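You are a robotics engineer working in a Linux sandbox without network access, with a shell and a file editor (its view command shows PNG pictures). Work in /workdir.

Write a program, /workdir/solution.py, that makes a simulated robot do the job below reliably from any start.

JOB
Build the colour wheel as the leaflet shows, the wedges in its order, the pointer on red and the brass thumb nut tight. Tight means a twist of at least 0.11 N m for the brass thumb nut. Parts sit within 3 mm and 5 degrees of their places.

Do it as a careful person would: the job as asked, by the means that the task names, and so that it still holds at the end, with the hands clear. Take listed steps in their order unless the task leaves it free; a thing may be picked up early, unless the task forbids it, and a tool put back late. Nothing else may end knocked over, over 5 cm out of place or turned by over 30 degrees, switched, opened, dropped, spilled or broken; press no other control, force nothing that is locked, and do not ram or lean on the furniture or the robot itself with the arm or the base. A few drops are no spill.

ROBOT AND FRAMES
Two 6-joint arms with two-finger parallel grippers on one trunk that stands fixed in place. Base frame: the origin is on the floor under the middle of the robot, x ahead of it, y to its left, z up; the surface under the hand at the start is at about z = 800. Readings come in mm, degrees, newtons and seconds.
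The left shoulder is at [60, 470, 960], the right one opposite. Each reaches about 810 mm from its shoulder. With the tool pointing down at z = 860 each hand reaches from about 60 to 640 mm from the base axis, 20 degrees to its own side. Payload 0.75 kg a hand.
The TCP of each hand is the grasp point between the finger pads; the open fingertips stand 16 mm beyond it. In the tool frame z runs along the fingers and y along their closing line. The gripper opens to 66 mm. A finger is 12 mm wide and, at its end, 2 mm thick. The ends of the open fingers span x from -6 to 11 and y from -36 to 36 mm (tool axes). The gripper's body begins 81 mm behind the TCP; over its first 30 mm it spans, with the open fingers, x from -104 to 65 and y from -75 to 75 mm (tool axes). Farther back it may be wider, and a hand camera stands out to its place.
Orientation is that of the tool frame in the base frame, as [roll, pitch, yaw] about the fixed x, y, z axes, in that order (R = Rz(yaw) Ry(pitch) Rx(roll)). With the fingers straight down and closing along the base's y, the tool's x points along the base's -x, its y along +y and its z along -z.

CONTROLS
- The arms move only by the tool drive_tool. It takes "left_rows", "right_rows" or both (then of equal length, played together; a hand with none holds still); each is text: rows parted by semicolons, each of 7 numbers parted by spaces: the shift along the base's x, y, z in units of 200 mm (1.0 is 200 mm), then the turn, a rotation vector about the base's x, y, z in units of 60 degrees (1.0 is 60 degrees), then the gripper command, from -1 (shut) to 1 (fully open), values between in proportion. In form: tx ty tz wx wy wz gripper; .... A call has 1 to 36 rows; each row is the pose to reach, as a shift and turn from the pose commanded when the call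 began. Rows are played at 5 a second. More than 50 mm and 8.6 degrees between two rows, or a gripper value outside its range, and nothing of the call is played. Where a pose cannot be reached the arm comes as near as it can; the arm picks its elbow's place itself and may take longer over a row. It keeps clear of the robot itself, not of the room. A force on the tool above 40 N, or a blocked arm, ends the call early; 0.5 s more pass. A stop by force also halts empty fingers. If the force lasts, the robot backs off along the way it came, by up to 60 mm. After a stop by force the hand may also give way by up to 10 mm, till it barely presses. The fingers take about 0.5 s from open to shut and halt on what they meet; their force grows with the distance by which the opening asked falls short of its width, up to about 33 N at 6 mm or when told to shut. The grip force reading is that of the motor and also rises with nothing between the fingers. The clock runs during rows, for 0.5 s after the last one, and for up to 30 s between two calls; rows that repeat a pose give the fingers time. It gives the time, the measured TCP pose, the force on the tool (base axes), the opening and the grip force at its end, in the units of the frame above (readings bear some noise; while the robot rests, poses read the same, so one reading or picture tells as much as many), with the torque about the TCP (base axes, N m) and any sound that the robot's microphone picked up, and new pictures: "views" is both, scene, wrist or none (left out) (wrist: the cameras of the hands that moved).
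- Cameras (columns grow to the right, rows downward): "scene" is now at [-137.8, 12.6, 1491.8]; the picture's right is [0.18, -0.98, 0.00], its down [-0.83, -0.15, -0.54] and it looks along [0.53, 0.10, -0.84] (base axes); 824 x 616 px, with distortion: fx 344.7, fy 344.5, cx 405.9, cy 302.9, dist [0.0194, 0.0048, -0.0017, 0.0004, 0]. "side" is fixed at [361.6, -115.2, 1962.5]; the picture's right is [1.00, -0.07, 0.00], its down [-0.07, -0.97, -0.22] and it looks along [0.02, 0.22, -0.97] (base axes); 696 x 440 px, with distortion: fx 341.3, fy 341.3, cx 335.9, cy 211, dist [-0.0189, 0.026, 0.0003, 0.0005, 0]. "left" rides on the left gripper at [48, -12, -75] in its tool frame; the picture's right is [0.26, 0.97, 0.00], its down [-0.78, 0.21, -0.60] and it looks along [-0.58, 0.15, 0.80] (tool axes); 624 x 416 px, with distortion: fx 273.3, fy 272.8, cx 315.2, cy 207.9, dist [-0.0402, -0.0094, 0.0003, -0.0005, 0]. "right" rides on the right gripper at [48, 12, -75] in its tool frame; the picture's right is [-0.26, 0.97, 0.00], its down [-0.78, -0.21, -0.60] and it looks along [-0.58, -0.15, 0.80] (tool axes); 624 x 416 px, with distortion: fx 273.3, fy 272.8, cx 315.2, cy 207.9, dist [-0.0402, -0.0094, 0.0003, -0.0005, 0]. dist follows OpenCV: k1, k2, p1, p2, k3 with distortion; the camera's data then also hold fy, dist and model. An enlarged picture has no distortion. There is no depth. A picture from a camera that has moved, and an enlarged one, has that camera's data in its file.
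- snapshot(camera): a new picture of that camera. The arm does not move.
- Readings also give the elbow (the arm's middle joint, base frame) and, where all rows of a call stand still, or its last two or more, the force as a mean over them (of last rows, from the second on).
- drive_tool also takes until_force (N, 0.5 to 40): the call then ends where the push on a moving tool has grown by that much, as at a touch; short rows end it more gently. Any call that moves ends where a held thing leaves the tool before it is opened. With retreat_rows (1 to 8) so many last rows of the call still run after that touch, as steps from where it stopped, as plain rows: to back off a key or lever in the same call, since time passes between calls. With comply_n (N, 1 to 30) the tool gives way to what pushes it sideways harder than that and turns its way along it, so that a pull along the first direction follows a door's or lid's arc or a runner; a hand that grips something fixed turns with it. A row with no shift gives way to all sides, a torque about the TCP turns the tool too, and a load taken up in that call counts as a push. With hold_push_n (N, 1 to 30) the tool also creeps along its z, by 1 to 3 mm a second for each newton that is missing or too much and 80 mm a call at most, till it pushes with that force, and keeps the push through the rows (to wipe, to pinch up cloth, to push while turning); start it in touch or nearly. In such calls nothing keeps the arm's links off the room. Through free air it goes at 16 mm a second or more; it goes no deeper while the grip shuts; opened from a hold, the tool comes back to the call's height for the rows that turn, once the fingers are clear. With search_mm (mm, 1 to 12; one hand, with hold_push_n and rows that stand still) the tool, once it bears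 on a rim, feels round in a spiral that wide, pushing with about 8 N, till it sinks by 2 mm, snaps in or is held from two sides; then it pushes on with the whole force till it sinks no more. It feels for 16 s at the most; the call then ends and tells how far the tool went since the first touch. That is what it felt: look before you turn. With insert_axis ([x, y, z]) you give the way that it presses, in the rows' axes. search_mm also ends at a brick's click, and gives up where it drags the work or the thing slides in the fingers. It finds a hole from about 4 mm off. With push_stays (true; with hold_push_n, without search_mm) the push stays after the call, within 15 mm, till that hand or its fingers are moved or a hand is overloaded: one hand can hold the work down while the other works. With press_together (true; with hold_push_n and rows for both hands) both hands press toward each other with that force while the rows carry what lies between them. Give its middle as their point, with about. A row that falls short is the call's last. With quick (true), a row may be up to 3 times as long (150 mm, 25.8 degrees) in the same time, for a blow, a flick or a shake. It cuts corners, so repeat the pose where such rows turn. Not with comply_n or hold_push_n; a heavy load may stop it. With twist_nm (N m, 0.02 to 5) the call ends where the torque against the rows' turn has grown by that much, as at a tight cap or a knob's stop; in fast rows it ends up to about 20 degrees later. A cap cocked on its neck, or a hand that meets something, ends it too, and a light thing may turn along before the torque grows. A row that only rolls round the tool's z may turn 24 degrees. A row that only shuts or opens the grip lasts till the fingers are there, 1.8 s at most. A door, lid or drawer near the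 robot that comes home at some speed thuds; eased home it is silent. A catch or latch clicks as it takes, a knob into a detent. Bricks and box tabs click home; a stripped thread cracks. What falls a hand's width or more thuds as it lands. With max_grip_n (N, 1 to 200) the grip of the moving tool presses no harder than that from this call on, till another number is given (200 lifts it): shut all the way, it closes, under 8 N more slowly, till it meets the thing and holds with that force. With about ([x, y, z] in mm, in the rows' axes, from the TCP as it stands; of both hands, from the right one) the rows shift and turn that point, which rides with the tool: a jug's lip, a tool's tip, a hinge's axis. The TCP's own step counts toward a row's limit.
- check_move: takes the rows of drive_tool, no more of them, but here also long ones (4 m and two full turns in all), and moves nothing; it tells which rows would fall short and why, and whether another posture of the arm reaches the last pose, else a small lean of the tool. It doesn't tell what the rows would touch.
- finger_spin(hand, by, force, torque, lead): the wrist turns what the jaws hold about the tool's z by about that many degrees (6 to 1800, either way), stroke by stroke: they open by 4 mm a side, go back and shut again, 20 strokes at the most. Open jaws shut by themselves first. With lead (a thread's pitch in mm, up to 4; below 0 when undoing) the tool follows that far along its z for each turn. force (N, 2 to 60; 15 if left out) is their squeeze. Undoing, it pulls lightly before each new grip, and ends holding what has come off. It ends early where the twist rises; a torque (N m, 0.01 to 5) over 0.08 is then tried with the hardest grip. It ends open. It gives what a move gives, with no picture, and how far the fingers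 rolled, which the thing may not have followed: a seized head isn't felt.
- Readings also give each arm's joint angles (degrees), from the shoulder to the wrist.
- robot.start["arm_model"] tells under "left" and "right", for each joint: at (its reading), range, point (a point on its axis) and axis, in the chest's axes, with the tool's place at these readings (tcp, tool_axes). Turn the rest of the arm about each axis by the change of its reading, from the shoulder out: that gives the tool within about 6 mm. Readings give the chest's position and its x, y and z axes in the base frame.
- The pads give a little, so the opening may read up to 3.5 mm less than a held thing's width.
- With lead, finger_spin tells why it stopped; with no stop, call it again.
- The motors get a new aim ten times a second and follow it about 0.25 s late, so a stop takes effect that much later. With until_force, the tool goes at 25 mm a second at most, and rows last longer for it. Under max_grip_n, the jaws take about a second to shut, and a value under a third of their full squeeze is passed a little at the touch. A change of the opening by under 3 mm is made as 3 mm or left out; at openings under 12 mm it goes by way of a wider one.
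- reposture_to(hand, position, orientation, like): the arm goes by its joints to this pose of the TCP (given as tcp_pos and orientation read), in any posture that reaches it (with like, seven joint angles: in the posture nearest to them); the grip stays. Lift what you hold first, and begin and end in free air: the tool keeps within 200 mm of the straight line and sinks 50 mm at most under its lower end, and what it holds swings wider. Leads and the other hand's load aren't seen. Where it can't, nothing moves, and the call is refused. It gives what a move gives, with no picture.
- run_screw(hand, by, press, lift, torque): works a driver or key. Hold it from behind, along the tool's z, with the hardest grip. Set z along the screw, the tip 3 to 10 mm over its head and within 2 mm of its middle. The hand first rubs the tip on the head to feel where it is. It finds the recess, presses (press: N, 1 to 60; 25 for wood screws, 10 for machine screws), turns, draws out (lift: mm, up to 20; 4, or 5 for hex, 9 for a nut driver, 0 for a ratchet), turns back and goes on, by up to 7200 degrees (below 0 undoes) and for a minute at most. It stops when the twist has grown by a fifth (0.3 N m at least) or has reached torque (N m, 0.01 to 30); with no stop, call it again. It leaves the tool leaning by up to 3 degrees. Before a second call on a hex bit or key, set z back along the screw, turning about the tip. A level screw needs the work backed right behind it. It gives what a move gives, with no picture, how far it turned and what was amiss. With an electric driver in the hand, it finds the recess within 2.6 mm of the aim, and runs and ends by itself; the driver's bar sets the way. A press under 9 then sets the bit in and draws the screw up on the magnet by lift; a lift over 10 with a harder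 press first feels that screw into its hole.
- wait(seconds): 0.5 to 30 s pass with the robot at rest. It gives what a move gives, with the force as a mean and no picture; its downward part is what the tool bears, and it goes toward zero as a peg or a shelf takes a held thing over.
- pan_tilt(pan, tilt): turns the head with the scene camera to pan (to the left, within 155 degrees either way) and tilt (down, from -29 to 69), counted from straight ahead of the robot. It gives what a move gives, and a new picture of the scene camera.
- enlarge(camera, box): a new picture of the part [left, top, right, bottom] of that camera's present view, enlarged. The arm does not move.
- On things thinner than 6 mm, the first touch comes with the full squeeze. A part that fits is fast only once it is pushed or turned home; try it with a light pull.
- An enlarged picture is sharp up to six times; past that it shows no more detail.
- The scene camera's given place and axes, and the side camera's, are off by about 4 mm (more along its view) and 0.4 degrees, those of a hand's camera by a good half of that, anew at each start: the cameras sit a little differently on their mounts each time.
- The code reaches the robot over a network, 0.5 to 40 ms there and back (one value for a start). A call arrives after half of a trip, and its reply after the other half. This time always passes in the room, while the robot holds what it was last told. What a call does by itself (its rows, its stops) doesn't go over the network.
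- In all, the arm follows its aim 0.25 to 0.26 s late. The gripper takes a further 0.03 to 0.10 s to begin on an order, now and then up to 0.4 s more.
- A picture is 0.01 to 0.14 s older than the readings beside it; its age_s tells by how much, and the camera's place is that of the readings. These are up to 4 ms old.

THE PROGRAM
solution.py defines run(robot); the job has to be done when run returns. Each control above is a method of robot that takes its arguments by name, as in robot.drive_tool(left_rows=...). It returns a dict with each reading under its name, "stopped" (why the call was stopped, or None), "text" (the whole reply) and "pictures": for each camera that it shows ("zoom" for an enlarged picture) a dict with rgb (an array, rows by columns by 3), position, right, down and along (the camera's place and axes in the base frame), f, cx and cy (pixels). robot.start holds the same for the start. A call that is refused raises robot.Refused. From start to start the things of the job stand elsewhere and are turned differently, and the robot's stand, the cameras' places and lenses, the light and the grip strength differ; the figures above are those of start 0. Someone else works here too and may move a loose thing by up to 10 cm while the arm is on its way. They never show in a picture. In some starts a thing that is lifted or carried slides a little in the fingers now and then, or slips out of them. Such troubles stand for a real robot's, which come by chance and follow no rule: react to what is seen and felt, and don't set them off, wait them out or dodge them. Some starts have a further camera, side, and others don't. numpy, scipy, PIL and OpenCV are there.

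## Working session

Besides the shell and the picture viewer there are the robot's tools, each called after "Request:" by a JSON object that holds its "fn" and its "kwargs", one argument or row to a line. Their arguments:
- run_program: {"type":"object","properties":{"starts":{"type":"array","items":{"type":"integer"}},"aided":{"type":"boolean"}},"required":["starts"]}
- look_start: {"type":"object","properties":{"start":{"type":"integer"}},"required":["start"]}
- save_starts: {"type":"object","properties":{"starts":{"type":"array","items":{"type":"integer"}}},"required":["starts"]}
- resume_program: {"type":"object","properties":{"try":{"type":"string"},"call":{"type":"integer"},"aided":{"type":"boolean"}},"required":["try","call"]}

Start 0 reads:
clock: 0.0
left_tcp_pos: [363.1, 274.5, 1102.9]
left_orientation: [179.6, -0.5, -180.0]
left_ft_force: [0.8, 0.4, -0.3]
left_torque: [0.02, 0.0, 0.0]
left_finger_gap: 66.0
left_grip_force: 0.1
left_joint angles: [32.8, 1.3, 0.0, 80.3, 0.0, 99.1, 32.7]
left_elbow: [116.0, 433.9, 1259.1]
right_tcp_pos: [354.2, -16.7, 1023.5]
right_orientation: [-179.4, -0.3, -179.9]
right_ft_force: [-0.7, -1.5, -2.0]
right_torque: [0.05, -0.03, 0.0]
right_finger_gap: 66.0
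right_grip_force: 0.0
right_joint angles: [57.0, 47.6, 0.0, 21.9, 0.0, 111.2, 56.9]
right_elbow: [202.0, -250.0, 1117.9]
chest position: [0.1, -0.1, 960.1]
chest axes: [[1.0, 0.0, 0.0], [0.0, 1.0, 0.0], [0.0, 0.0, 1.0]]
head pan, tilt: [10.3, 57.3]
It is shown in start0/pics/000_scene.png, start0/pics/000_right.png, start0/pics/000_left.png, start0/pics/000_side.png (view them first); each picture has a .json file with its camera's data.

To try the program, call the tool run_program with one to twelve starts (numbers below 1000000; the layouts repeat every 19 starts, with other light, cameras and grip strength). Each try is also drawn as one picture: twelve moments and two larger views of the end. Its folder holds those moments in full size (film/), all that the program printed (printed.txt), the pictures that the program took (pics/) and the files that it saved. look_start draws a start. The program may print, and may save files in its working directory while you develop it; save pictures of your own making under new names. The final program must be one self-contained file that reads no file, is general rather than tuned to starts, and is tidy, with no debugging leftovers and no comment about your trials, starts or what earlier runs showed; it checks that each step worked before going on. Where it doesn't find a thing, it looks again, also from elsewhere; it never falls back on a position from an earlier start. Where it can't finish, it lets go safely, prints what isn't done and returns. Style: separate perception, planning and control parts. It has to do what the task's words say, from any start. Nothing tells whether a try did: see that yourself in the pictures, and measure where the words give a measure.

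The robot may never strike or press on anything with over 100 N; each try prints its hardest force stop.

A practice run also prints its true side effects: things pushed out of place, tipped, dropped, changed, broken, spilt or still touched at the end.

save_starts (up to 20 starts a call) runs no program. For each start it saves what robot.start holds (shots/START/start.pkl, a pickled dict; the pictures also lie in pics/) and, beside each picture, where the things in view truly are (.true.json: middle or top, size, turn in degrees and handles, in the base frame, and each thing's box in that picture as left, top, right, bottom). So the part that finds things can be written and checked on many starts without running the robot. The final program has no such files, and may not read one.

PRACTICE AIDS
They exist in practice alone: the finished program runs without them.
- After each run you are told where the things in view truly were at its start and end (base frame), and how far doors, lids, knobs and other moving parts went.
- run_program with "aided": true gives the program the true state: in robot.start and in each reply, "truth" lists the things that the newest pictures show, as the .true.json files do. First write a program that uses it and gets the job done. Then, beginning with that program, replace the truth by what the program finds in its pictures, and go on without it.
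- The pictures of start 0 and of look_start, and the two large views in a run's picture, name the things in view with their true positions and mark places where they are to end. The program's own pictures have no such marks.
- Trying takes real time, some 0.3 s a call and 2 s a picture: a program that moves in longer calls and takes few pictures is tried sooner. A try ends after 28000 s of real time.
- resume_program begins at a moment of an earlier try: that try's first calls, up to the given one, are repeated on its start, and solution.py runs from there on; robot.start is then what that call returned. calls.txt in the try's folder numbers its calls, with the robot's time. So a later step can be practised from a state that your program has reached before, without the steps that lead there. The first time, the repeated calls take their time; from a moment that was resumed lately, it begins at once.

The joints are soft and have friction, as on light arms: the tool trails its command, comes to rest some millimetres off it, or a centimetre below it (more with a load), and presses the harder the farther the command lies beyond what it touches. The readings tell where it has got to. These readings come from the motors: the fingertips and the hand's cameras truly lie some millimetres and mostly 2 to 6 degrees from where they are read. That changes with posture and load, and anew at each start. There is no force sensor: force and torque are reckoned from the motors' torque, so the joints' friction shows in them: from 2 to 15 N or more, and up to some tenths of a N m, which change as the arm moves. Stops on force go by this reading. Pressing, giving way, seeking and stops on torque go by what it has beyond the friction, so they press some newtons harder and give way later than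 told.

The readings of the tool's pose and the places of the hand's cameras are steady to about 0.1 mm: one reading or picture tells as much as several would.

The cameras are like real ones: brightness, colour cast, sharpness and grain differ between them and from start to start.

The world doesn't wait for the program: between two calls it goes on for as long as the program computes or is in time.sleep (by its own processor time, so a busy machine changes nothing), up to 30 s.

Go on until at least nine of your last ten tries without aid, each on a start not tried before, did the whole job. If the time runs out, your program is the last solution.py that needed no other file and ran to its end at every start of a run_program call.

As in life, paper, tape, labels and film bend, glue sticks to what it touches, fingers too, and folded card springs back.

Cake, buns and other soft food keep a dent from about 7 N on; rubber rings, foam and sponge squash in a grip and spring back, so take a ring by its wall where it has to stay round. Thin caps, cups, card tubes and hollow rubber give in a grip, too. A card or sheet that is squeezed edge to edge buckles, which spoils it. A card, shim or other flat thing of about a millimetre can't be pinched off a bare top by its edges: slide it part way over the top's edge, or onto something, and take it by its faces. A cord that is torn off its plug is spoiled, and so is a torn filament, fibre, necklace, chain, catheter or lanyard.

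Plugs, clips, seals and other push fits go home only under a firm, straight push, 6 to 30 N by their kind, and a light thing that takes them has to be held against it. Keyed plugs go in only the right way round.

```bash
cd /workdir; ls -laR . | head -50; cat start0/pics/*.json; nproc; free -g; python3 -c "import cv2, scipy, numpy; print(cv2.__version__, scipy.__version__, numpy.__version__)"; pip list 2>/dev/null
```

```text
.:
total 16
drwxr-xr-x  4 agent agent 4096 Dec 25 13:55 .
drwxr-xr-x 22 root  root  4096 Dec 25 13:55 ..
drwxr-xr-x  2 agent agent 4096 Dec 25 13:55 pics
drwxr-xr-x  3 agent agent 4096 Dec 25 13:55 start0

./pics:
total 8
drwxr-xr-x 2 agent agent 4096 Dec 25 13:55 .
drwxr-xr-x 4 agent agent 4096 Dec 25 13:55 ..

./start0:
total 12
drwxr-xr-x 3 agent agent 4096 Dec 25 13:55 .
drwxr-xr-x 4 agent agent 4096 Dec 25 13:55 ..
drwxr-xr-x 2 agent agent 4096 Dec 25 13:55 pics

./start0/pics:
total 1900
drwxr-xr-x 2 agent agent   4096 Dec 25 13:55 .
drwxr-xr-x 3 agent agent   4096 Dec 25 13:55 ..
-rw-r--r-- 1 agent agent    275 Jan  1  1970 000_left.json
-rw-r--r-- 1 agent agent 347755 Jan  1  1970 000_left.png
-rw-r--r-- 1 agent agent    276 Jan  1  1970 000_right.json
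-rw-r--r-- 1 agent agent 376783 Jan  1  1970 000_right.png
-rw-r--r-- 1 agent agent    274 Jan  1  1970 000_scene.json
-rw-r--r-- 1 agent agent 700753 Jan  1  1970 000_scene.png
-rw-r--r-- 1 agent agent    272 Jan  1  1970 000_side.json
-rw-r--r-- 1 agent agent 487640 Jan  1  1970 000_side.png
{"position": [316.0, 261.7, 1178.2], "right": [-0.2543, 0.9671, 0.0093], "down": [0.7807, 0.1996, 0.5921], "along": [0.5708, 0.1578, -0.8058], "f": 273.3, "cx": 315.2, "cy": 207.9, "fy": 272.8, "dist": [-0.0402, -0.0094, 0.0003, -0.0005, 0], "model": "radial", "age_s": 0.12}{"position": [306.7, -3.4, 1098.1], "right": [0.2545, 0.9671, -0.0093], "down": [0.7787, -0.1991, 0.595], "along": [0.5735, -0.1586, -0.8037], "f": 273.3, "cx": 315.2, "cy": 207.9, "fy": 272.8, "dist": [-0.0402, -0.0094, 0.0003, -0.0005, 0], "model": "radial", "age_s": 0.126}{"position": [-137.8, 12.6, 1491.8], "right": [0.1791, -0.9838, 0.0], "down": [-0.8277, -0.1507, -0.5405], "along": [0.5318, 0.0968, -0.8413], "f": 344.7, "cx": 405.9, "cy": 302.9, "fy": 344.5, "dist": [0.0194, 0.0048, -0.0017, 0.0004, 0], "model": "radial", "age_s": 0.124}{"position": [361.6, -115.2, 1962.5], "right": [0.9974, -0.0718, 0.0], "down": [-0.07, -0.9722, -0.2236], "along": [0.0161, 0.2231, -0.9747], "f": 341.3, "cx": 335.9, "cy": 211.0, "fy": 341.3, "dist": [-0.0189, 0.026, 0.0003, 0.0005, 0], "model": "radial", "age_s": 0.139}2
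               total        used        free      shared  buff/cache   available
Mem:               3           0           3           0           0           3
Swap:              0           0           0
4.12.0 1.16.1 2.3.5
```

View /workdir/start0/pics/000_scene.png

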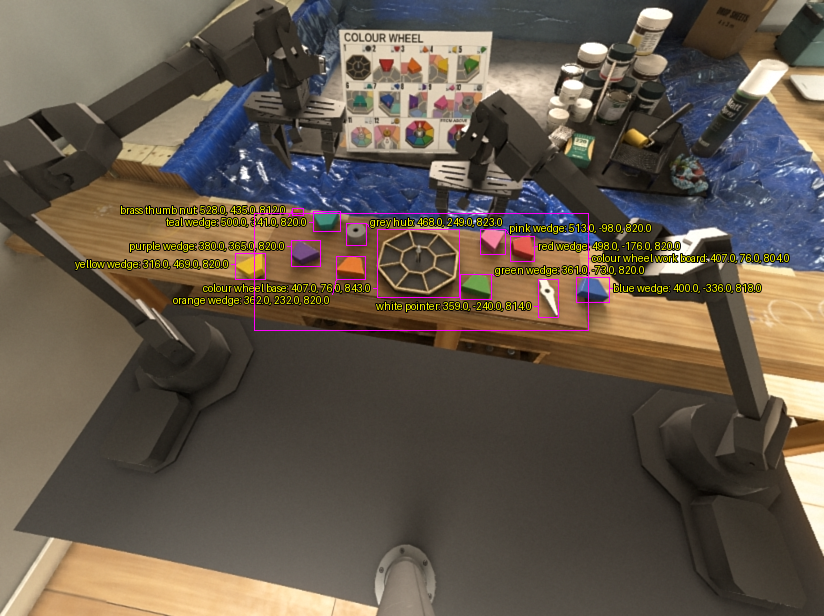

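View /workdir/start0/pics/000_right.png

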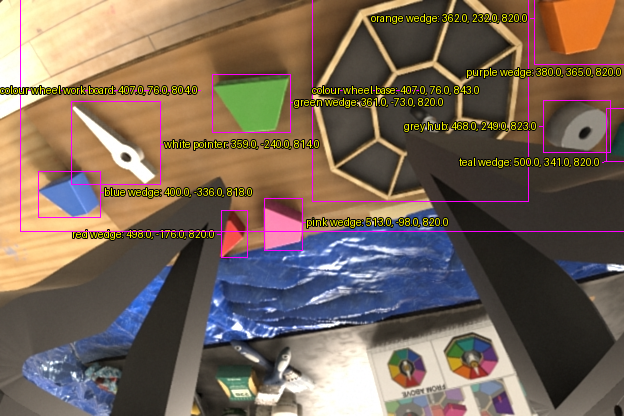

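View /workdir/start0/pics/000_left.png

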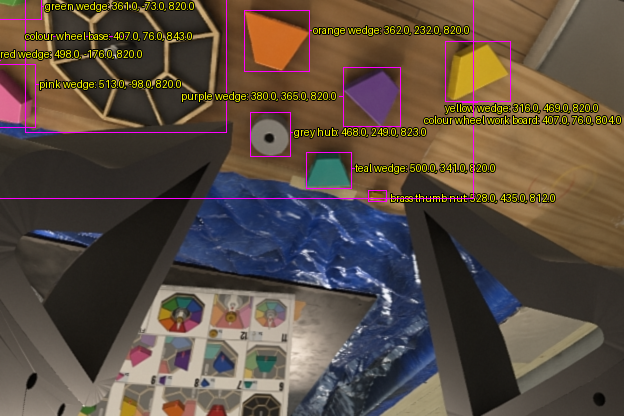

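View /workdir/start0/pics/000_side.png

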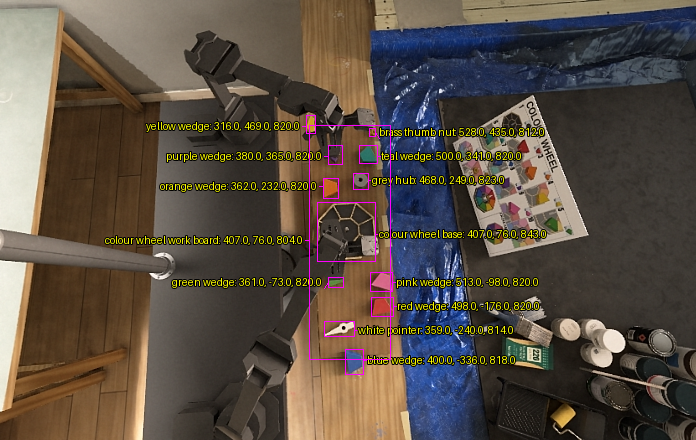

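Request:
{"fn": "save_starts", "kwargs": {
  "starts": [0,1,2,3,4,5,6,7,8,9,10,11,12,13,14,15,16,17,18]
}}

```text
shots/0: start.pkl, pics/000_scene.true.json, pics/000_right.true.json, pics/000_left.true.json, pics/000_side.true.json
shots/1: start.pkl, pics/000_scene.true.json, pics/000_right.true.json, pics/000_left.true.json, pics/000_side.true.json
shots/2: start.pkl, pics/000_scene.true.json, pics/000_right.true.json, pics/000_left.true.json, pics/000_side.true.json
shots/3: start.pkl, pics/000_scene.true.json, pics/000_right.true.json, pics/000_left.true.json, pics/000_side.true.json
shots/4: start.pkl, pics/000_scene.true.json, pics/000_right.true.json, pics/000_left.true.json, pics/000_side.true.json
shots/5: start.pkl, pics/000_scene.true.json, pics/000_right.true.json, pics/000_left.true.json, pics/000_side.true.json
shots/6: start.pkl, pics/000_scene.true.json, pics/000_right.true.json, pics/000_left.true.json, pics/000_side.true.json
shots/7: start.pkl, pics/000_scene.true.json, pics/000_right.true.json, pics/000_left.true.json, pics/000_side.true.json
shots/8: start.pkl, pics/000_scene.true.json, pics/000_right.true.json, pics/000_left.true.json, pics/000_side.true.json
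shots/9: start.pkl, pics/000_scene.true.json, pics/000_right.true.json, pics/000_left.true.json, pics/000_side.true.json
shots/10: start.pkl, pics/000_scene.true.json, pics/000_right.true.json, pics/000_left.true.json, pics/000_side.true.json
shots/11: start.pkl, pics/000_scene.true.json, pics/000_right.true.json, pics/000_left.true.json, pics/000_side.true.json
shots/12: start.pkl, pics/000_scene.true.json, pics/000_right.true.json, pics/000_left.true.json, pics/000_side.true.json
shots/13: start.pkl, pics/000_scene.true.json, pics/000_right.true.json, pics/000_left.true.json, pics/000_side.true.json
shots/14: start.pkl, pics/000_scene.true.json, pics/000_right.true.json, pics/000_left.true.json, pics/000_side.true.json
shots/15: start.pkl, pics/000_scene.true.json, pics/000_right.true.json, pics/000_left.true.json, pics/000_side.true.json
shots/16: start.pkl, pics/000_scene.true.json, pics/000_right.true.json, pics/000_left.true.json, pics/000_side.true.json
shots/17: start.pkl, pics/000_scene.true.json, pics/000_right.true.json, pics/000_left.true.json, pics/000_side.true.json
shots/18: start.pkl, pics/000_scene.true.json, pics/000_right.true.json, pics/000_left.true.json, pics/000_side.true.json
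```

```bash
cd /workdir; ls shots/0 shots/0/pics; cat shots/0/pics/000_scene.true.json; python3 -c "
import pickle
s=pickle.load(open('shots/0/start.pkl','rb'))
for k,v in s.items():
    if k=='pictures':
        for c,p in v.items(): print(c,{a:(b.shape if a=='rgb' else b) for a,b in p.items()})
    else: print(k,':',v)
"
```

```text
shots/0:
pics
start.pkl

shots/0/pics:
000_left.json
000_left.png
000_left.true.json
000_right.json
000_right.png
000_right.true.json
000_scene.json
000_scene.png
000_scene.true.json
000_side.json
000_side.png
000_side.true.json
{"time_s": 0.0, "things": [{"name": "colour wheel base", "centre": [407.0, 76.0, 843.0], "size": [192.0, 192.0, 68.0], "yaw": -90.0, "tilt": 0, "foot_top_z": [809.0, 877.0], "box": [377, 229, 459, 297]}, {"name": "red wedge", "centre": [498.0, -176.0, 820.0], "size": [47.0, 70.0, 22.0], "yaw": -82.0, "tilt": 0, "foot_top_z": [809.0, 831.0], "box": [510, 236, 534, 261]}, {"name": "orange wedge", "centre": [362.0, 232.0, 820.0], "size": [47.0, 70.0, 22.0], "yaw": 180.0, "tilt": 0, "foot_top_z": [809.0, 831.0], "box": [336, 256, 365, 279]}, {"name": "yellow wedge", "centre": [316.0, 469.0, 820.0], "size": [47.0, 70.0, 22.0], "yaw": 45.0, "tilt": 0, "foot_top_z": [809.0, 831.0], "box": [235, 253, 265, 279]}, {"name": "green wedge", "centre": [361.0, -73.0, 820.0], "size": [47.0, 70.0, 22.0], "yaw": 170.0, "tilt": 0, "foot_top_z": [809.0, 831.0], "box": [460, 274, 491, 299]}, {"name": "teal wedge", "centre": [500.0, 341.0, 820.0], "size": [47.0, 70.0, 22.0], "yaw": 18.0, "tilt": 0, "foot_top_z": [809.0, 831.0], "box": [313, 211, 340, 231]}, {"name": "blue wedge", "centre": [400.0, -336.0, 818.0], "size": [47.0, 70.0, 22.0], "yaw": -177.0, "tilt": 12, "foot_top_z": [800.0, 836.0], "box": [576, 277, 609, 302]}, {"name":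 "purple wedge", "centre": [380.0, 365.0, 820.0], "size": [47.0, 70.0, 22.0], "yaw": -25.0, "tilt": 0, "foot_top_z": [809.0, 831.0], "box": [291, 240, 320, 266]}, {"name": "pink wedge", "centre": [513.0, -98.0, 820.0], "size": [47.0, 70.0, 22.0], "yaw": -110.0, "tilt": 0, "foot_top_z": [809.0, 831.0], "box": [480, 229, 505, 254]}, {"name": "grey hub", "centre": [468.0, 249.0, 823.0], "size": [50.0, 50.0, 28.0], "yaw": -62.0, "tilt": 0, "foot_top_z": [809.0, 837.0], "box": [346, 223, 366, 245]}, {"name": "white pointer", "centre": [359.0, -240.0, 814.0], "size": [30.0, 100.0, 10.0], "yaw": 106.0, "tilt": 0, "foot_top_z": [809.0, 819.0], "box": [538, 279, 558, 317]}, {"name": "brass thumb nut", "centre": [528.0, 435.0, 812.0], "size": [28.0, 28.0, 16.0], "yaw": -152.0, "tilt": 51, "foot_top_z": [794.0, 831.0], "box": [292, 208, 303, 215]}, {"name": "colour wheel work board", "centre": [407.0, 76.0, 804.0], "size": [800.0, 224.0, 9.0], "yaw": -90.0, "tilt": 0, "foot_top_z": [800.0, 809.0], "box": [254, 213, 588, 330]}]}stopped : None
text : clock: 0.0
left_tcp_pos: [363.1, 274.5, 1102.9]
left_orientation: [179.6, -0.5, -180.0]
left_ft_force: [0.8, 0.4, -0.3]
left_torque: [0.02, 0.0, 0.0]
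left_finger_gap: 66.0
left_grip_force: 0.1
left_joint angles: [32.8, 1.3, 0.0, 80.3, 0.0, 99.1, 32.7]
left_elbow: [116.0, 433.9, 1259.1]
right_tcp_pos: [354.2, -16.7, 1023.5]
right_orientation: [-179.4, -0.3, -179.9]
right_ft_force: [-0.7, -1.5, -2.0]
right_torque: [0.05, -0.03, 0.0]
right_finger_gap: 66.0
right_grip_force: 0.0
right_joint angles: [57.0, 47.6, 0.0, 21.9, 0.0, 111.2, 56.9]
right_elbow: [202.0, -250.0, 1117.9]
chest position: [0.1, -0.1, 960.1]
chest axes: [[1.0, 0.0, 0.0], [0.0, 1.0, 0.0], [0.0, 0.0, 1.0]]
head pan, tilt: [10.3, 57.3]
clock : 0.0
left_tcp_pos : [363.1, 274.5, 1102.9]
left_orientation : [179.6, -0.5, -180.0]
left_ft_force : [0.8, 0.4, -0.3]
left_torque : [0.02, 0.0, 0.0]
left_finger_gap : 66.0
left_grip_force : 0.1
left_joint angles : [32.8, 1.3, 0.0, 80.3, 0.0, 99.1, 32.7]
left_elbow : [116.0, 433.9, 1259.1]
right_tcp_pos : [354.2, -16.7, 1023.5]
right_orientation : [-179.4, -0.3, -179.9]
right_ft_force : [-0.7, -1.5, -2.0]
right_torque : [0.05, -0.03, 0.0]
right_finger_gap : 66.0
right_grip_force : 0.0
right_joint angles : [57.0, 47.6, 0.0, 21.9, 0.0, 111.2, 56.9]
right_elbow : [202.0, -250.0, 1117.9]
chest position : [0.1, -0.1, 960.1]
chest axes : [[1.0, 0.0, 0.0], [0.0, 1.0, 0.0], [0.0, 0.0, 1.0]]
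head pan, tilt : [10.3, 57.3]
scene {'position': array([-137.8,   12.6, 1491.8]), 'right': array([ 0.1791, -0.9838,  0.    ]), 'down': array([-0.8277, -0.1507, -0.5405]), 'along': array([ 0.5318,  0.0968, -0.8413]), 'f': 344.7, 'cx': 405.9, 'cy': 302.9, 'fy': 344.5, 'dist': array([ 0.0194,  0.0048, -0.0017,  0.0004,  0.    ]), 'model': 'radial', 'age_s': 0.124, 'rgb': (616, 824, 3)}
right {'position': array([ 306.7,   -3.4, 1098.1]), 'right': array([ 0.2545,  0.9671, -0.0093]), 'down': array([ 0.7787, -0.1991,  0.595 ]), 'along': array([ 0.5735, -0.1586, -0.8037]), 'f': 273.3, 'cx': 315.2, 'cy': 207.9, 'fy': 272.8, 'dist': array([-0.0402, -0.0094,  0.0003, -0.0005,  0.    ]), 'model': 'radial', 'age_s': 0.126, 'rgb': (416, 624, 3)}
left {'position': array([ 316. ,  261.7, 1178.2]), 'right': array([-0.2543,  0.9671,  0.0093]), 'down': array([0.7807, 0.1996, 0.5921]), 'along': array([ 0.5708,  0.1578, -0.8058]), 'f': 273.3, 'cx': 315.2, 'cy': 207.9, 'fy': 272.8, 'dist': array([-0.0402, -0.0094,  0.0003, -0.0005,  0.    ]), 'model': 'radial', 'age_s': 0.12, 'rgb': (416, 624, 3)}
side {'position': array([ 361.6, -115.2, 1962.5]), 'right': array([ 0.9974, -0.0718,  0.    ]), 'down': array([-0.07  , -0.9722, -0.2236]), 'along': array([ 0.0161,  0.2231, -0.9747]), 'f': 341.3, 'cx': 335.9, 'cy': 211.0, 'fy': 341.3, 'dist': array([-0.0189,  0.026 ,  0.0003,  0.0005,  0.    ]), 'model': 'radial', 'age_s': 0.139, 'rgb': (440, 696, 3)}
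arm_model : {'left': {'at': [32.83, 1.26, 0.0, 80.31, 0.0, 99.1, 32.74], 'range': [[-175.0, 175.0], [-104.0, 70.0], [0.0, 0.0], [2.0, 178.0], [-175.0, 175.0], [-105.0, 126.0], [-175.0, 175.0]], 'point': [[60.0, 470.0, -48.0], [60.0, 470.0, 0.0], [60.0, 470.0, 0.0], [115.6, 434.2, 298.6], [281.8, 326.9, 328.0], [364.9, 273.3, 342.6], [363.9, 273.9, 237.9]], 'axis': [[0.0, 0.0, -1.0], [0.5421, 0.8403, 0.0], [0.0, 0.0, 0.0], [0.5421, 0.8403, 0.0], [-0.8312, 0.5363, -0.1466], [0.5421, 0.8403, 0.0], [0.0097, -0.0063, 0.9999]], 'slides': [False, False, False, False, False, False, False], 'tcp': [363.0, 274.5, 142.9], 'tool_axes': [[-1.0, 0.0008, 0.0089], [0.0009, 1.0, 0.0063], [-0.0089, 0.0063, -0.9999]]}, 'right': {'at': [57.03, 47.62, 0.0, 21.88, 0.01, 111.18, 56.87], 'range': [[-175.0, 175.0], [-104.0, 70.0], [0.0, 0.0], [2.0, 178.0], [-175.0, 175.0], [-105.0, 126.0], [-175.0, 175.0]], 'point': [[60.0, -470.0, -48.1], [60.0, -470.0, 0.0], [60.0, -470.0, 0.0], [202.4, -250.4, 158.2], [304.4, -93.2, 228.3], [355.3, -14.7, 263.3], [354.7, -15.7, 158.6]], 'axis': [[0.0, 0.0, 1.0], [-0.839, 0.5442, 0.0], [0.0, 0.0, 0.0], [-0.839, 0.5442, 0.0], [0.5097, 0.7859, 0.3502], [-0.839, 0.5441, 0.0002], [-0.0066, -0.0098, -0.9999]], 'slides': [False, False, False, False, False, False, False], 'tcp': [354.1, -16.6, 63.6], 'tool_axes': [[-1.0, -0.0021, 0.0058], [-0.0022, 1.0, -0.0098], [-0.0058, -0.0098, -0.9999]]}}
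```

```bash
cd /workdir; mkdir -p v; python3 -c "
import pickle,cv2,numpy as np
ims=[]
for i in range(19):
    s=pickle.load(open(f'shots/{i}/start.pkl','rb'))
    p=s['pictures']
    print(i,{c:(q['rgb'].shape,q['f']) for c,q in p.items()},p['scene']['position'],s['head pan, tilt'],s['left_tcp_pos'],s['right_tcp_pos'],s['chest position'])
    im=cv2.resize(p['scene']['rgb'][:,:,::-1],(824,616)).copy()
    cv2.putText(im,str(i),(10,600),0,1,(0,255,255),2)
    ims.append(im)
ims.append(ims[0]*0)
for k in range(5):
    cv2.imwrite(f'v/sc{k}.png',np.vstack([np.hstack(ims[4*k:4*k+2]),np.hstack(ims[4*k+2:4*k+4])]))
"
```

```text
0 {'scene': ((616, 824, 3), 344.7), 'right': ((416, 624, 3), 273.3), 'left': ((416, 624, 3), 273.3), 'side': ((440, 696, 3), 341.3)} [-137.8   12.6 1491.8] [10.3, 57.3] [363.1, 274.5, 1102.9] [354.2, -16.7, 1023.5] [0.1, -0.1, 960.1]
1 {'scene': ((616, 824, 3), 382.1), 'right': ((416, 624, 3), 273.3), 'left': ((416, 624, 3), 273.3), 'side': ((440, 696, 3), 359.0)} [-122.6  -18.8 1516.7] [-12.6, 39.2] [348.3, 64.5, 1023.9] [319.2, -153.1, 1025.5] [-0.1, -0.1, 960.0]
2 {'scene': ((616, 824, 3), 415.9), 'right': ((416, 624, 3), 273.3), 'left': ((416, 624, 3), 273.3), 'side': ((440, 696, 3), 393.0)} [-123.5   -5.2 1510.8] [-3.6, 43.1] [320.4, 151.6, 1025.1] [336.3, -112.1, 1024.0] [0.0, 0.2, 960.1]
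3 {'scene': ((616, 824, 3), 377.2), 'right': ((416, 624, 3), 273.3), 'left': ((416, 624, 3), 273.3), 'side': ((440, 696, 3), 442.0)} [-128.2  -17.1 1505.6] [-12.2, 46.8] [273.7, 96.7, 1066.3] [266.2, -115.5, 1073.0] [0.1, -0.0, 960.0]
4 {'scene': ((616, 824, 3), 410.2), 'right': ((416, 624, 3), 273.3), 'left': ((416, 624, 3), 273.3), 'side': ((440, 696, 3), 545.5)} [-134.4    3.4 1494.5] [2.7, 55.0] [321.3, 724.7, 1066.8] [315.4, -160.7, 1069.9] [-0.1, -0.1, 959.7]
5 {'scene': ((616, 824, 3), 356.7), 'right': ((416, 624, 3), 273.3), 'left': ((416, 624, 3), 273.3), 'side': ((440, 696, 3), 455.0)} [-139.2    7.9 1489.5] [6.6, 59.2] [328.5, 259.4, 1069.2] [281.7, -71.3, 1082.4] [-0.1, 0.1, 960.1]
6 {'scene': ((616, 824, 3), 436.3), 'right': ((416, 624, 3), 273.3), 'left': ((416, 624, 3), 273.3), 'side': ((440, 696, 3), 556.6)} [-133.9   12.1 1496.1] [9.3, 53.8] [292.7, 199.7, 1136.4] [347.5, -69.2, 1023.5] [-0.1, 0.1, 960.0]
7 {'scene': ((616, 824, 3), 349.0), 'right': ((416, 624, 3), 273.3), 'left': ((416, 624, 3), 273.3), 'side': ((440, 696, 3), 595.4)} [-127.5  -16.6 1506.4] [-11.8, 46.2] [280.7, 73.3, 1076.8] [368.0, -198.6, 1024.8] [-0.1, 0.3, 960.1]
8 {'scene': ((616, 824, 3), 322.2), 'right': ((416, 624, 3), 273.3), 'left': ((416, 624, 3), 273.3), 'side': ((440, 696, 3), 435.4)} [-132.3    7.3 1497.5] [5.6, 52.8] [341.4, 242.4, 1099.9] [350.2, -54.0, 1023.8] [-0.1, -0.0, 960.1]
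9 {'scene': ((616, 824, 3), 365.2), 'right': ((416, 624, 3), 273.3), 'left': ((416, 624, 3), 273.3), 'side': ((440, 696, 3), 402.1)} [-1.3270e+02 -7.0000e-01  1.4964e+03] [-0.5, 53.6] [352.7, 225.7, 1060.9] [334.8, -115.1, 1048.3] [-0.1, -0.0, 959.9]
10 {'scene': ((616, 824, 3), 343.1), 'right': ((416, 624, 3), 273.3), 'left': ((416, 624, 3), 273.3), 'side': ((440, 696, 3), 431.0)} [-136.9   -9.9 1492.3] [-8.1, 56.8] [288.3, 28.5, 1062.6] [334.4, -252.0, 1076.2] [0.2, -0.1, 960.0]
11 {'scene': ((616, 824, 3), 355.6), 'right': ((416, 624, 3), 273.3), 'left': ((416, 624, 3), 273.3), 'side': ((440, 696, 3), 463.5)} [-133.2   -4.  1496. ] [-3.2, 53.9] [274.0, 95.3, 1060.2] [292.2, -200.1, 1107.1] [0.1, 0.1, 960.0]
12 {'scene': ((616, 824, 3), 317.4), 'right': ((416, 624, 3), 273.3), 'left': ((416, 624, 3), 273.3), 'side': ((440, 696, 3), 367.5)} [-131.3    3.6 1498.4] [2.8, 52.1] [323.4, 145.8, 1050.2] [321.5, -147.4, 1024.8] [0.0, 0.1, 960.0]
13 {'scene': ((616, 824, 3), 356.4), 'right': ((416, 624, 3), 273.3), 'left': ((416, 624, 3), 273.3), 'side': ((440, 696, 3), 413.7)} [-118.7   -4.2 1521.2] [-2.7, 36.2] [325.6, 138.7, 1024.8] [339.2, -100.6, 1024.3] [0.1, 0.2, 959.9]
14 {'scene': ((616, 824, 3), 435.3), 'right': ((416, 624, 3), 273.3), 'left': ((416, 624, 3), 273.3), 'side': ((440, 696, 3), 418.3)} [-124.9    1.7 1508.1] [1.2, 45.0] [311.9, 168.9, 1046.8] [337.8, -105.5, 1024.2] [-0.1, 0.0, 960.1]
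15 {'scene': ((616, 824, 3), 347.2), 'right': ((416, 624, 3), 273.3), 'left': ((416, 624, 3), 273.3), 'side': ((440, 696, 3), 339.7)} [-138.    -6.1 1490.6] [-5.0, 58.3] [270.8, 103.3, 1080.1] [261.2, -125.6, 1075.7] [-0.0, 0.1, 960.1]
16 {'scene': ((616, 824, 3), 330.3), 'right': ((416, 624, 3), 273.3), 'left': ((416, 624, 3), 273.3), 'side': ((440, 696, 3), 429.6)} [-1.3140e+02  1.0000e-01  1.4981e+03] [0.1, 52.3] [388.9, 219.8, 1024.4] [336.5, -108.4, 1023.8] [0.0, -0.0, 960.1]
17 {'scene': ((616, 824, 3), 341.2), 'right': ((416, 624, 3), 273.3), 'left': ((416, 624, 3), 273.3), 'side': ((440, 696, 3), 539.1)} [-149.4   -5.3 1480.2] [-5.3, 67.6] [391.7, 210.9, 1025.0] [327.8, -133.8, 1025.3] [-0.0, -0.2, 959.8]
18 {'scene': ((616, 824, 3), 345.0), 'right': ((416, 624, 3), 273.3), 'left': ((416, 624, 3), 273.3), 'side': ((440, 696, 3), 382.2)} [-142.4   12.6 1487. ] [11.0, 61.2] [425.8, 424.7, 1089.8] [289.5, -15.4, 1060.9] [0.1, -0.2, 959.9]
```

View /workdir/v/sc0.png

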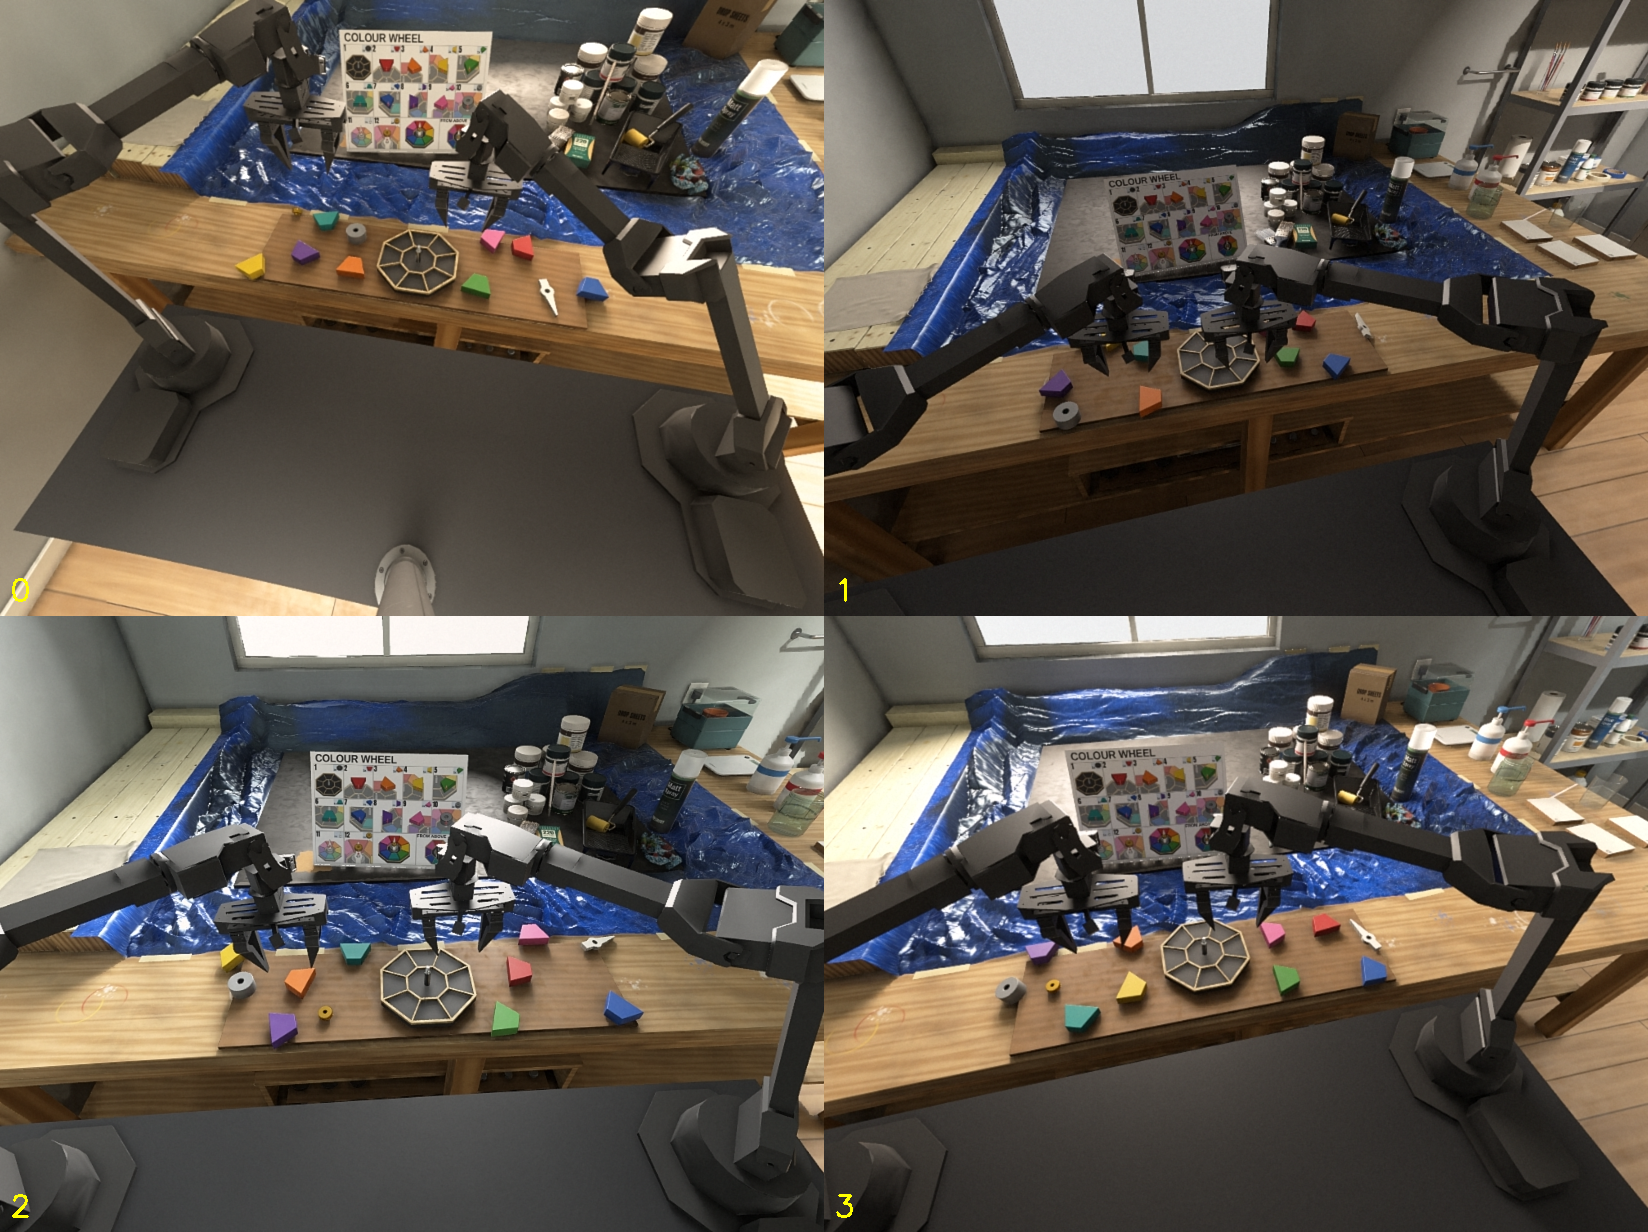

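View /workdir/v/sc1.png

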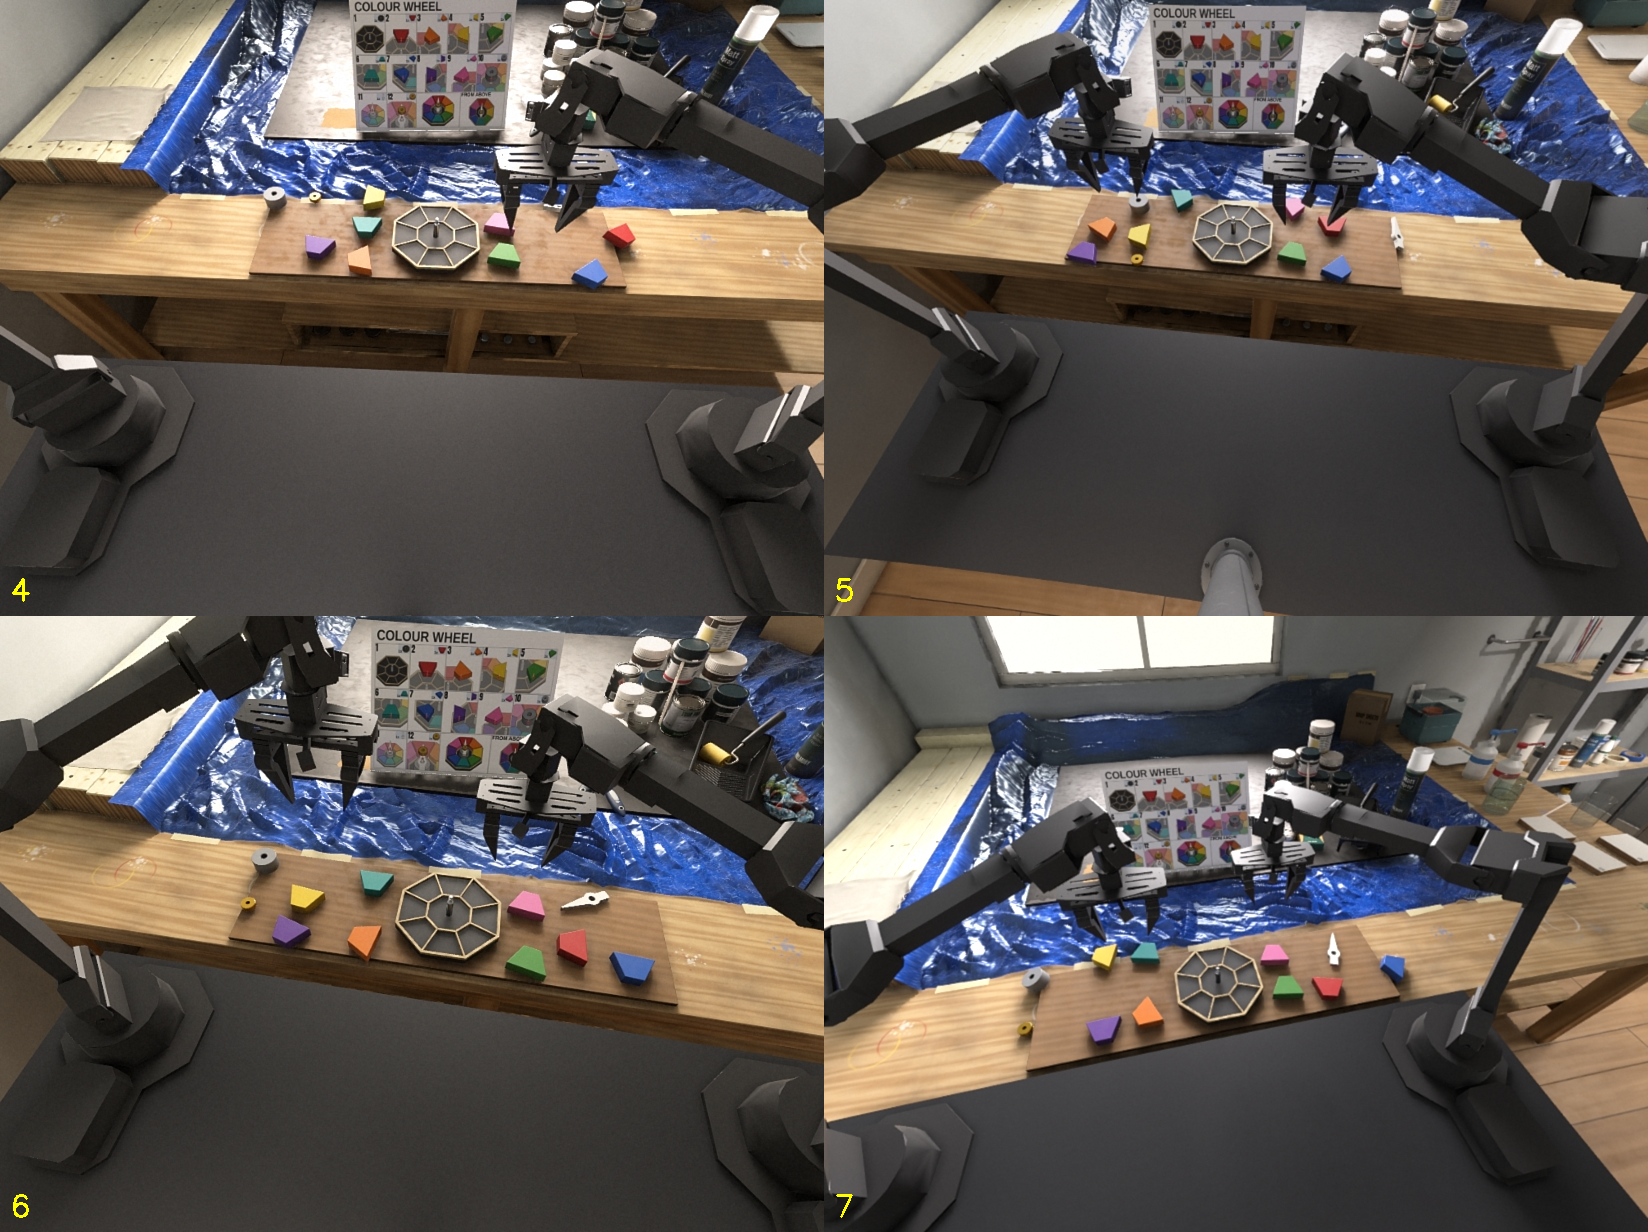

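```bash
cd /workdir; python3 -c "
import json,glob
for i in range(19):
    T={}
    for f in glob.glob(f'shots/{i}/pics/*.true.json'):
        for t in json.load(open(f))['things']: T[t['name']]=t
    print('---',i)
    print(' | '.join(f\"{n.replace('colour wheel ','').replace(' wedge','')} {int(t['centre'][0])},{int(t['centre'][1])},{int(t['centre'][2])} y{int(t['yaw'])}\"+(f\" T{t['tilt']}\" if t['tilt'] else '')+(f\" S{t['size']}\" if i<3 or 'board' in n else '') for n,t in sorted(T.items())))
"
```

```text
--- 0
blue 400,-336,818 y-177 T12 S[47.0, 70.0, 22.0] | brass thumb nut 528,435,812 y-152 T51 S[28.0, 28.0, 16.0] | base 407,76,843 y-90 S[192.0, 192.0, 68.0] | work board 407,76,804 y-90 S[800.0, 224.0, 9.0] | green 361,-73,820 y170 S[47.0, 70.0, 22.0] | grey hub 468,249,823 y-62 S[50.0, 50.0, 28.0] | orange 362,232,820 y180 S[47.0, 70.0, 22.0] | pink 513,-98,820 y-110 S[47.0, 70.0, 22.0] | purple 380,365,820 y-25 S[47.0, 70.0, 22.0] | red 498,-176,820 y-82 S[47.0, 70.0, 22.0] | teal 500,341,820 y18 S[47.0, 70.0, 22.0] | white pointer 359,-240,814 y106 S[30.0, 100.0, 10.0] | yellow 316,469,820 y45 S[47.0, 70.0, 22.0]
--- 1
blue 434,-401,820 y-142 S[47.0, 70.0, 22.0] | brass thumb nut 638,203,812 y-66 T37 S[28.0, 28.0, 16.0] | base 516,-130,843 y-90 S[192.0, 192.0, 68.0] | work board 516,-130,804 y-90 S[800.0, 224.0, 9.0] | green 481,-295,820 y-15 S[47.0, 70.0, 22.0] | grey hub 420,212,823 y-179 S[50.0, 50.0, 28.0] | orange 424,38,820 y87 S[47.0, 70.0, 22.0] | pink 584,-287,820 y15 S[47.0, 70.0, 22.0] | purple 508,239,820 y51 S[47.0, 70.0, 22.0] | red 590,-386,820 y45 S[47.0, 70.0, 22.0] | teal 576,48,820 y-87 S[47.0, 70.0, 22.0] | white pointer 561,-540,810 y-104 T28 S[30.0, 100.0, 10.0] | yellow 641,124,821 y107 T1 S[47.0, 70.0, 22.0]
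--- 2
blue 331,-449,820 y-53 S[47.0, 70.0, 22.0] | brass thumb nut 359,125,817 y-40 S[28.0, 28.0, 16.0] | base 416,-80,843 y-90 S[192.0, 192.0, 68.0] | work board 416,-80,804 y-90 S[800.0, 224.0, 9.0] | green 320,-223,820 y71 S[47.0, 70.0, 22.0] | grey hub 436,301,823 y96 S[50.0, 50.0, 28.0] | orange 442,187,820 y-108 S[47.0, 70.0, 22.0] | pink 548,-337,821 y179 T1 S[47.0, 70.0, 22.0] | purple 332,201,820 y105 S[47.0, 70.0, 22.0] | red 439,-281,820 y81 S[47.0, 70.0, 22.0] | teal 512,72,820 y-3 S[47.0, 70.0, 22.0] | white pointer 522,-490,813 y-158 T9 S[30.0, 100.0, 10.0] | yellow 529,343,816 y-140 T13 S[47.0, 70.0, 22.0]
--- 3
blue 275,-432,820 y68 | brass thumb nut 386,250,817 y175 | base 402,-78,843 y-89 | work board 366,-80,804 y-90 S[800.0, 224.0, 9.0] | green 298,-241,820 y87 | grey hub 394,334,820 y-126 T15 | orange 477,83,821 y33 T1 | pink 429,-250,820 y93 | purple 484,285,819 y2 T8 | red 432,-377,820 y-172 | teal 296,193,820 y-18 | white pointer 385,-464,814 y-75 | yellow 342,84,820 y65
--- 4
blue 421,-358,820 y37 | brass thumb nut 641,266,812 y-64 T3 | base 516,-30,843 y-90 | work board 516,-30,804 y-90 S[800.0, 224.0, 9.0] | green 471,-180,820 y170 | grey hub 625,358,823 y41 | orange 437,134,820 y-78 | pink 566,-178,820 y170 | purple 471,230,820 y-10 | red 540,-448,816 y34 T13 | teal 539,129,820 y0 | white pointer 629,-339,814 y164 T27 | yellow 639,118,821 y87 T2
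--- 5
blue 379,-185,820 y44 | brass thumb nut 360,288,817 y72 | base 466,70,843 y-90 | work board 466,70,804 y-90 S[800.0, 224.0, 9.0] | green 421,-80,820 y170 | grey hub 540,326,823 y43 | orange 450,393,820 y149 | pink 574,-78,820 y118 | purple 368,417,820 y172 | red 516,-175,820 y0 | teal 573,216,820 y115 | white pointer 520,-336,812 y-87 T28 | yellow 433,301,820 y-87
--- 6
blue 302,-307,820 y-5 | brass thumb nut 327,405,817 y81 | base 366,20,843 y-90 | work board 366,20,804 y-90 S[800.0, 224.0, 9.0] | green 289,-130,820 y166 | grey hub 439,411,823 y-25 | orange 283,168,820 y-100 | pink 416,-128,820 y170 | purple 274,308,820 y-18 | red 334,-206,820 y-90 | teal 418,175,820 y0 | white pointer 446,-237,814 y28 | yellow 354,302,820 y-8
--- 7
blue 277,-497,817 y-128 T10 | brass thumb nut 294,335,808 y112 | base 316,-80,843 y-90 | work board 316,-80,804 y-90 S[800.0, 224.0, 9.0] | green 271,-230,820 y170 | grey hub 411,329,821 y121 T17 | orange 266,86,820 y-65 | pink 366,-228,820 y170 | purple 248,172,820 y2 | red 247,-321,820 y-16 | teal 436,76,821 y166 T2 | white pointer 357,-382,814 y-111 | yellow 445,178,821 y-104 T2
--- 8
blue 435,-218,820 y-76 | brass thumb nut 364,470,809 y146 T11 | base 465,60,843 y-90 | work board 465,60,804 y-90 S[800.0, 224.0, 9.0] | green 421,-91,820 y170 | grey hub 582,446,822 y60 T8 | orange 409,217,820 y147 | pink 516,-88,820 y170 | purple 419,319,820 y-10 | red 545,-190,820 y-86 | teal 562,217,820 y107 | white pointer 516,-298,814 y83 | yellow 544,318,820 y25
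--- 9
blue 539,-303,820 y91 | brass thumb nut 404,181,817 y174 | base 466,-30,843 y-90 | work board 466,-30,804 y-90 S[800.0, 224.0, 9.0] | green 421,-180,820 y170 | grey hub 595,331,821 y-80 T6 | orange 440,123,820 y99 | pink 516,-178,820 y170 | purple 508,338,820 y95 | red 563,-435,819 y-129 T13 | teal 399,330,820 y-158 | white pointer 451,-403,814 y125 | yellow 566,236,820 y130
--- 10
blue 385,-465,820 y-177 | brass thumb nut 412,243,817 y126 | base 417,-135,843 y-89 | work board 417,-135,804 y-89 S[800.0, 224.0, 9.0] | green 374,-285,820 y171 | grey hub 534,204,822 y-124 T7 | orange 320,217,820 y61 | pink 506,-294,820 y61 | purple 434,169,820 y-57 | red 487,-380,820 y-79 | teal 435,20,820 y-119 | white pointer 493,-464,814 y107 | yellow 340,27,820 y179
--- 11
blue 393,-399,820 y156 | brass thumb nut 392,258,817 y52 | base 466,-130,843 y-90 | work board 466,-130,804 y-90 S[800.0, 224.0, 9.0] | green 421,-280,820 y170 | grey hub 561,234,823 y123 | orange 394,72,820 y-150 | pink 595,-323,819 y66 T4 | purple 459,232,820 y24 | red 572,-526,820 y159 | teal 518,25,820 y0 | white pointer 444,-497,814 y-62 | yellow 590,112,819 y-87 T5
--- 12
blue 403,-391,820 y175 | brass thumb nut 584,173,815 y159 T28 | base 466,-30,843 y-90 | work board 466,-30,804 y-90 S[800.0, 224.0, 9.0] | green 452,-194,820 y15 | grey hub 558,356,823 y-118 | orange 372,125,820 y-57 | pink 582,-195,820 y-88 T6 | purple 368,353,820 y-20 | red 396,-295,820 y31 | teal 473,182,820 y-20 | white pointer 588,-307,812 y179 T11 | yellow 384,240,820 y22
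--- 13
blue 471,-325,820 y86 | brass thumb nut 639,282,814 y-72 T90 | base 516,-30,843 y-90 | work board 516,-30,804 y-90 S[800.0, 224.0, 9.0] | green 471,-180,820 y170 | grey hub 487,311,823 y-18 | orange 423,160,820 y13 | pink 566,-178,820 y170 | purple 500,218,820 y-177 | red 646,-192,818 y-154 T5 | teal 643,123,821 y89 T1 | white pointer 549,-402,814 y6 | yellow 568,230,820 y-10
--- 14
blue 316,-183,820 y69 | brass thumb nut 519,312,817 y-137 | base 416,-30,843 y-90 | work board 416,-30,804 y-90 S[800.0, 224.0, 9.0] | green 472,-442,818 y-108 T13 | grey hub 433,376,822 y143 T20 | orange 331,168,820 y-14 | pink 324,-374,820 y51 | purple 379,255,820 y95 | red 532,-201,820 y0 T10 | teal 468,125,820 y0 | white pointer 509,-315,814 y141 | yellow 468,230,820 y-10
--- 15
blue 421,-484,819 y-10 T14 | brass thumb nut 499,114,817 y58 | base 466,-80,843 y-90 | work board 466,-80,804 y-90 S[800.0, 224.0, 9.0] | green 406,-334,820 y-175 | grey hub 585,306,822 y104 T8 | orange 421,75,820 y-180 | pink 488,-273,820 y-55 | purple 495,323,820 y104 T19 | red 545,-367,820 y84 | teal 585,151,819 y-161 T7 | white pointer 545,-506,809 y-115 T20 | yellow 493,223,820 y2
--- 16
blue 382,-296,820 y146 | brass thumb nut 389,366,817 y-8 | base 466,20,843 y-90 | work board 466,20,804 y-90 S[800.0, 224.0, 9.0] | green 421,-130,820 y170 | grey hub 471,380,823 y-110 | orange 421,175,820 y180 | pink 516,-128,820 y170 | purple 380,265,820 y13 | red 471,-390,818 y76 T17 | teal 495,193,820 y81 | white pointer 547,-401,811 y-169 T7 | yellow 552,276,820 y18
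--- 17
blue 242,-355,820 y42 | brass thumb nut 314,350,817 y28 | base 316,-30,843 y-90 | work board 316,-30,804 y-90 S[800.0, 224.0, 9.0] | green 389,-312,820 y65 | grey hub 235,388,819 y91 T13 | orange 271,125,820 y-180 | pink 303,-217,820 y105 | purple 271,230,820 y-10 | red 383,-440,817 y93 T18 | teal 442,315,819 y-86 T5 | white pointer 354,-375,814 y-90 | yellow 374,156,820 y-160
--- 18
blue 365,-183,820 y-159 | brass thumb nut 312,460,817 y3 | base 366,70,843 y-90 | work board 366,70,804 y-90 S[800.0, 224.0, 9.0] | green 279,-272,820 y-15 | grey hub 474,339,823 y53 | orange 321,225,820 y180 | pink 317,-90,820 y-55 | purple 272,322,820 y-32 | red 495,-148,818 y-140 T5 | teal 458,244,820 y-115 | white pointer 457,-288,814 y-136 | yellow 491,471,819 y-17 T5
```

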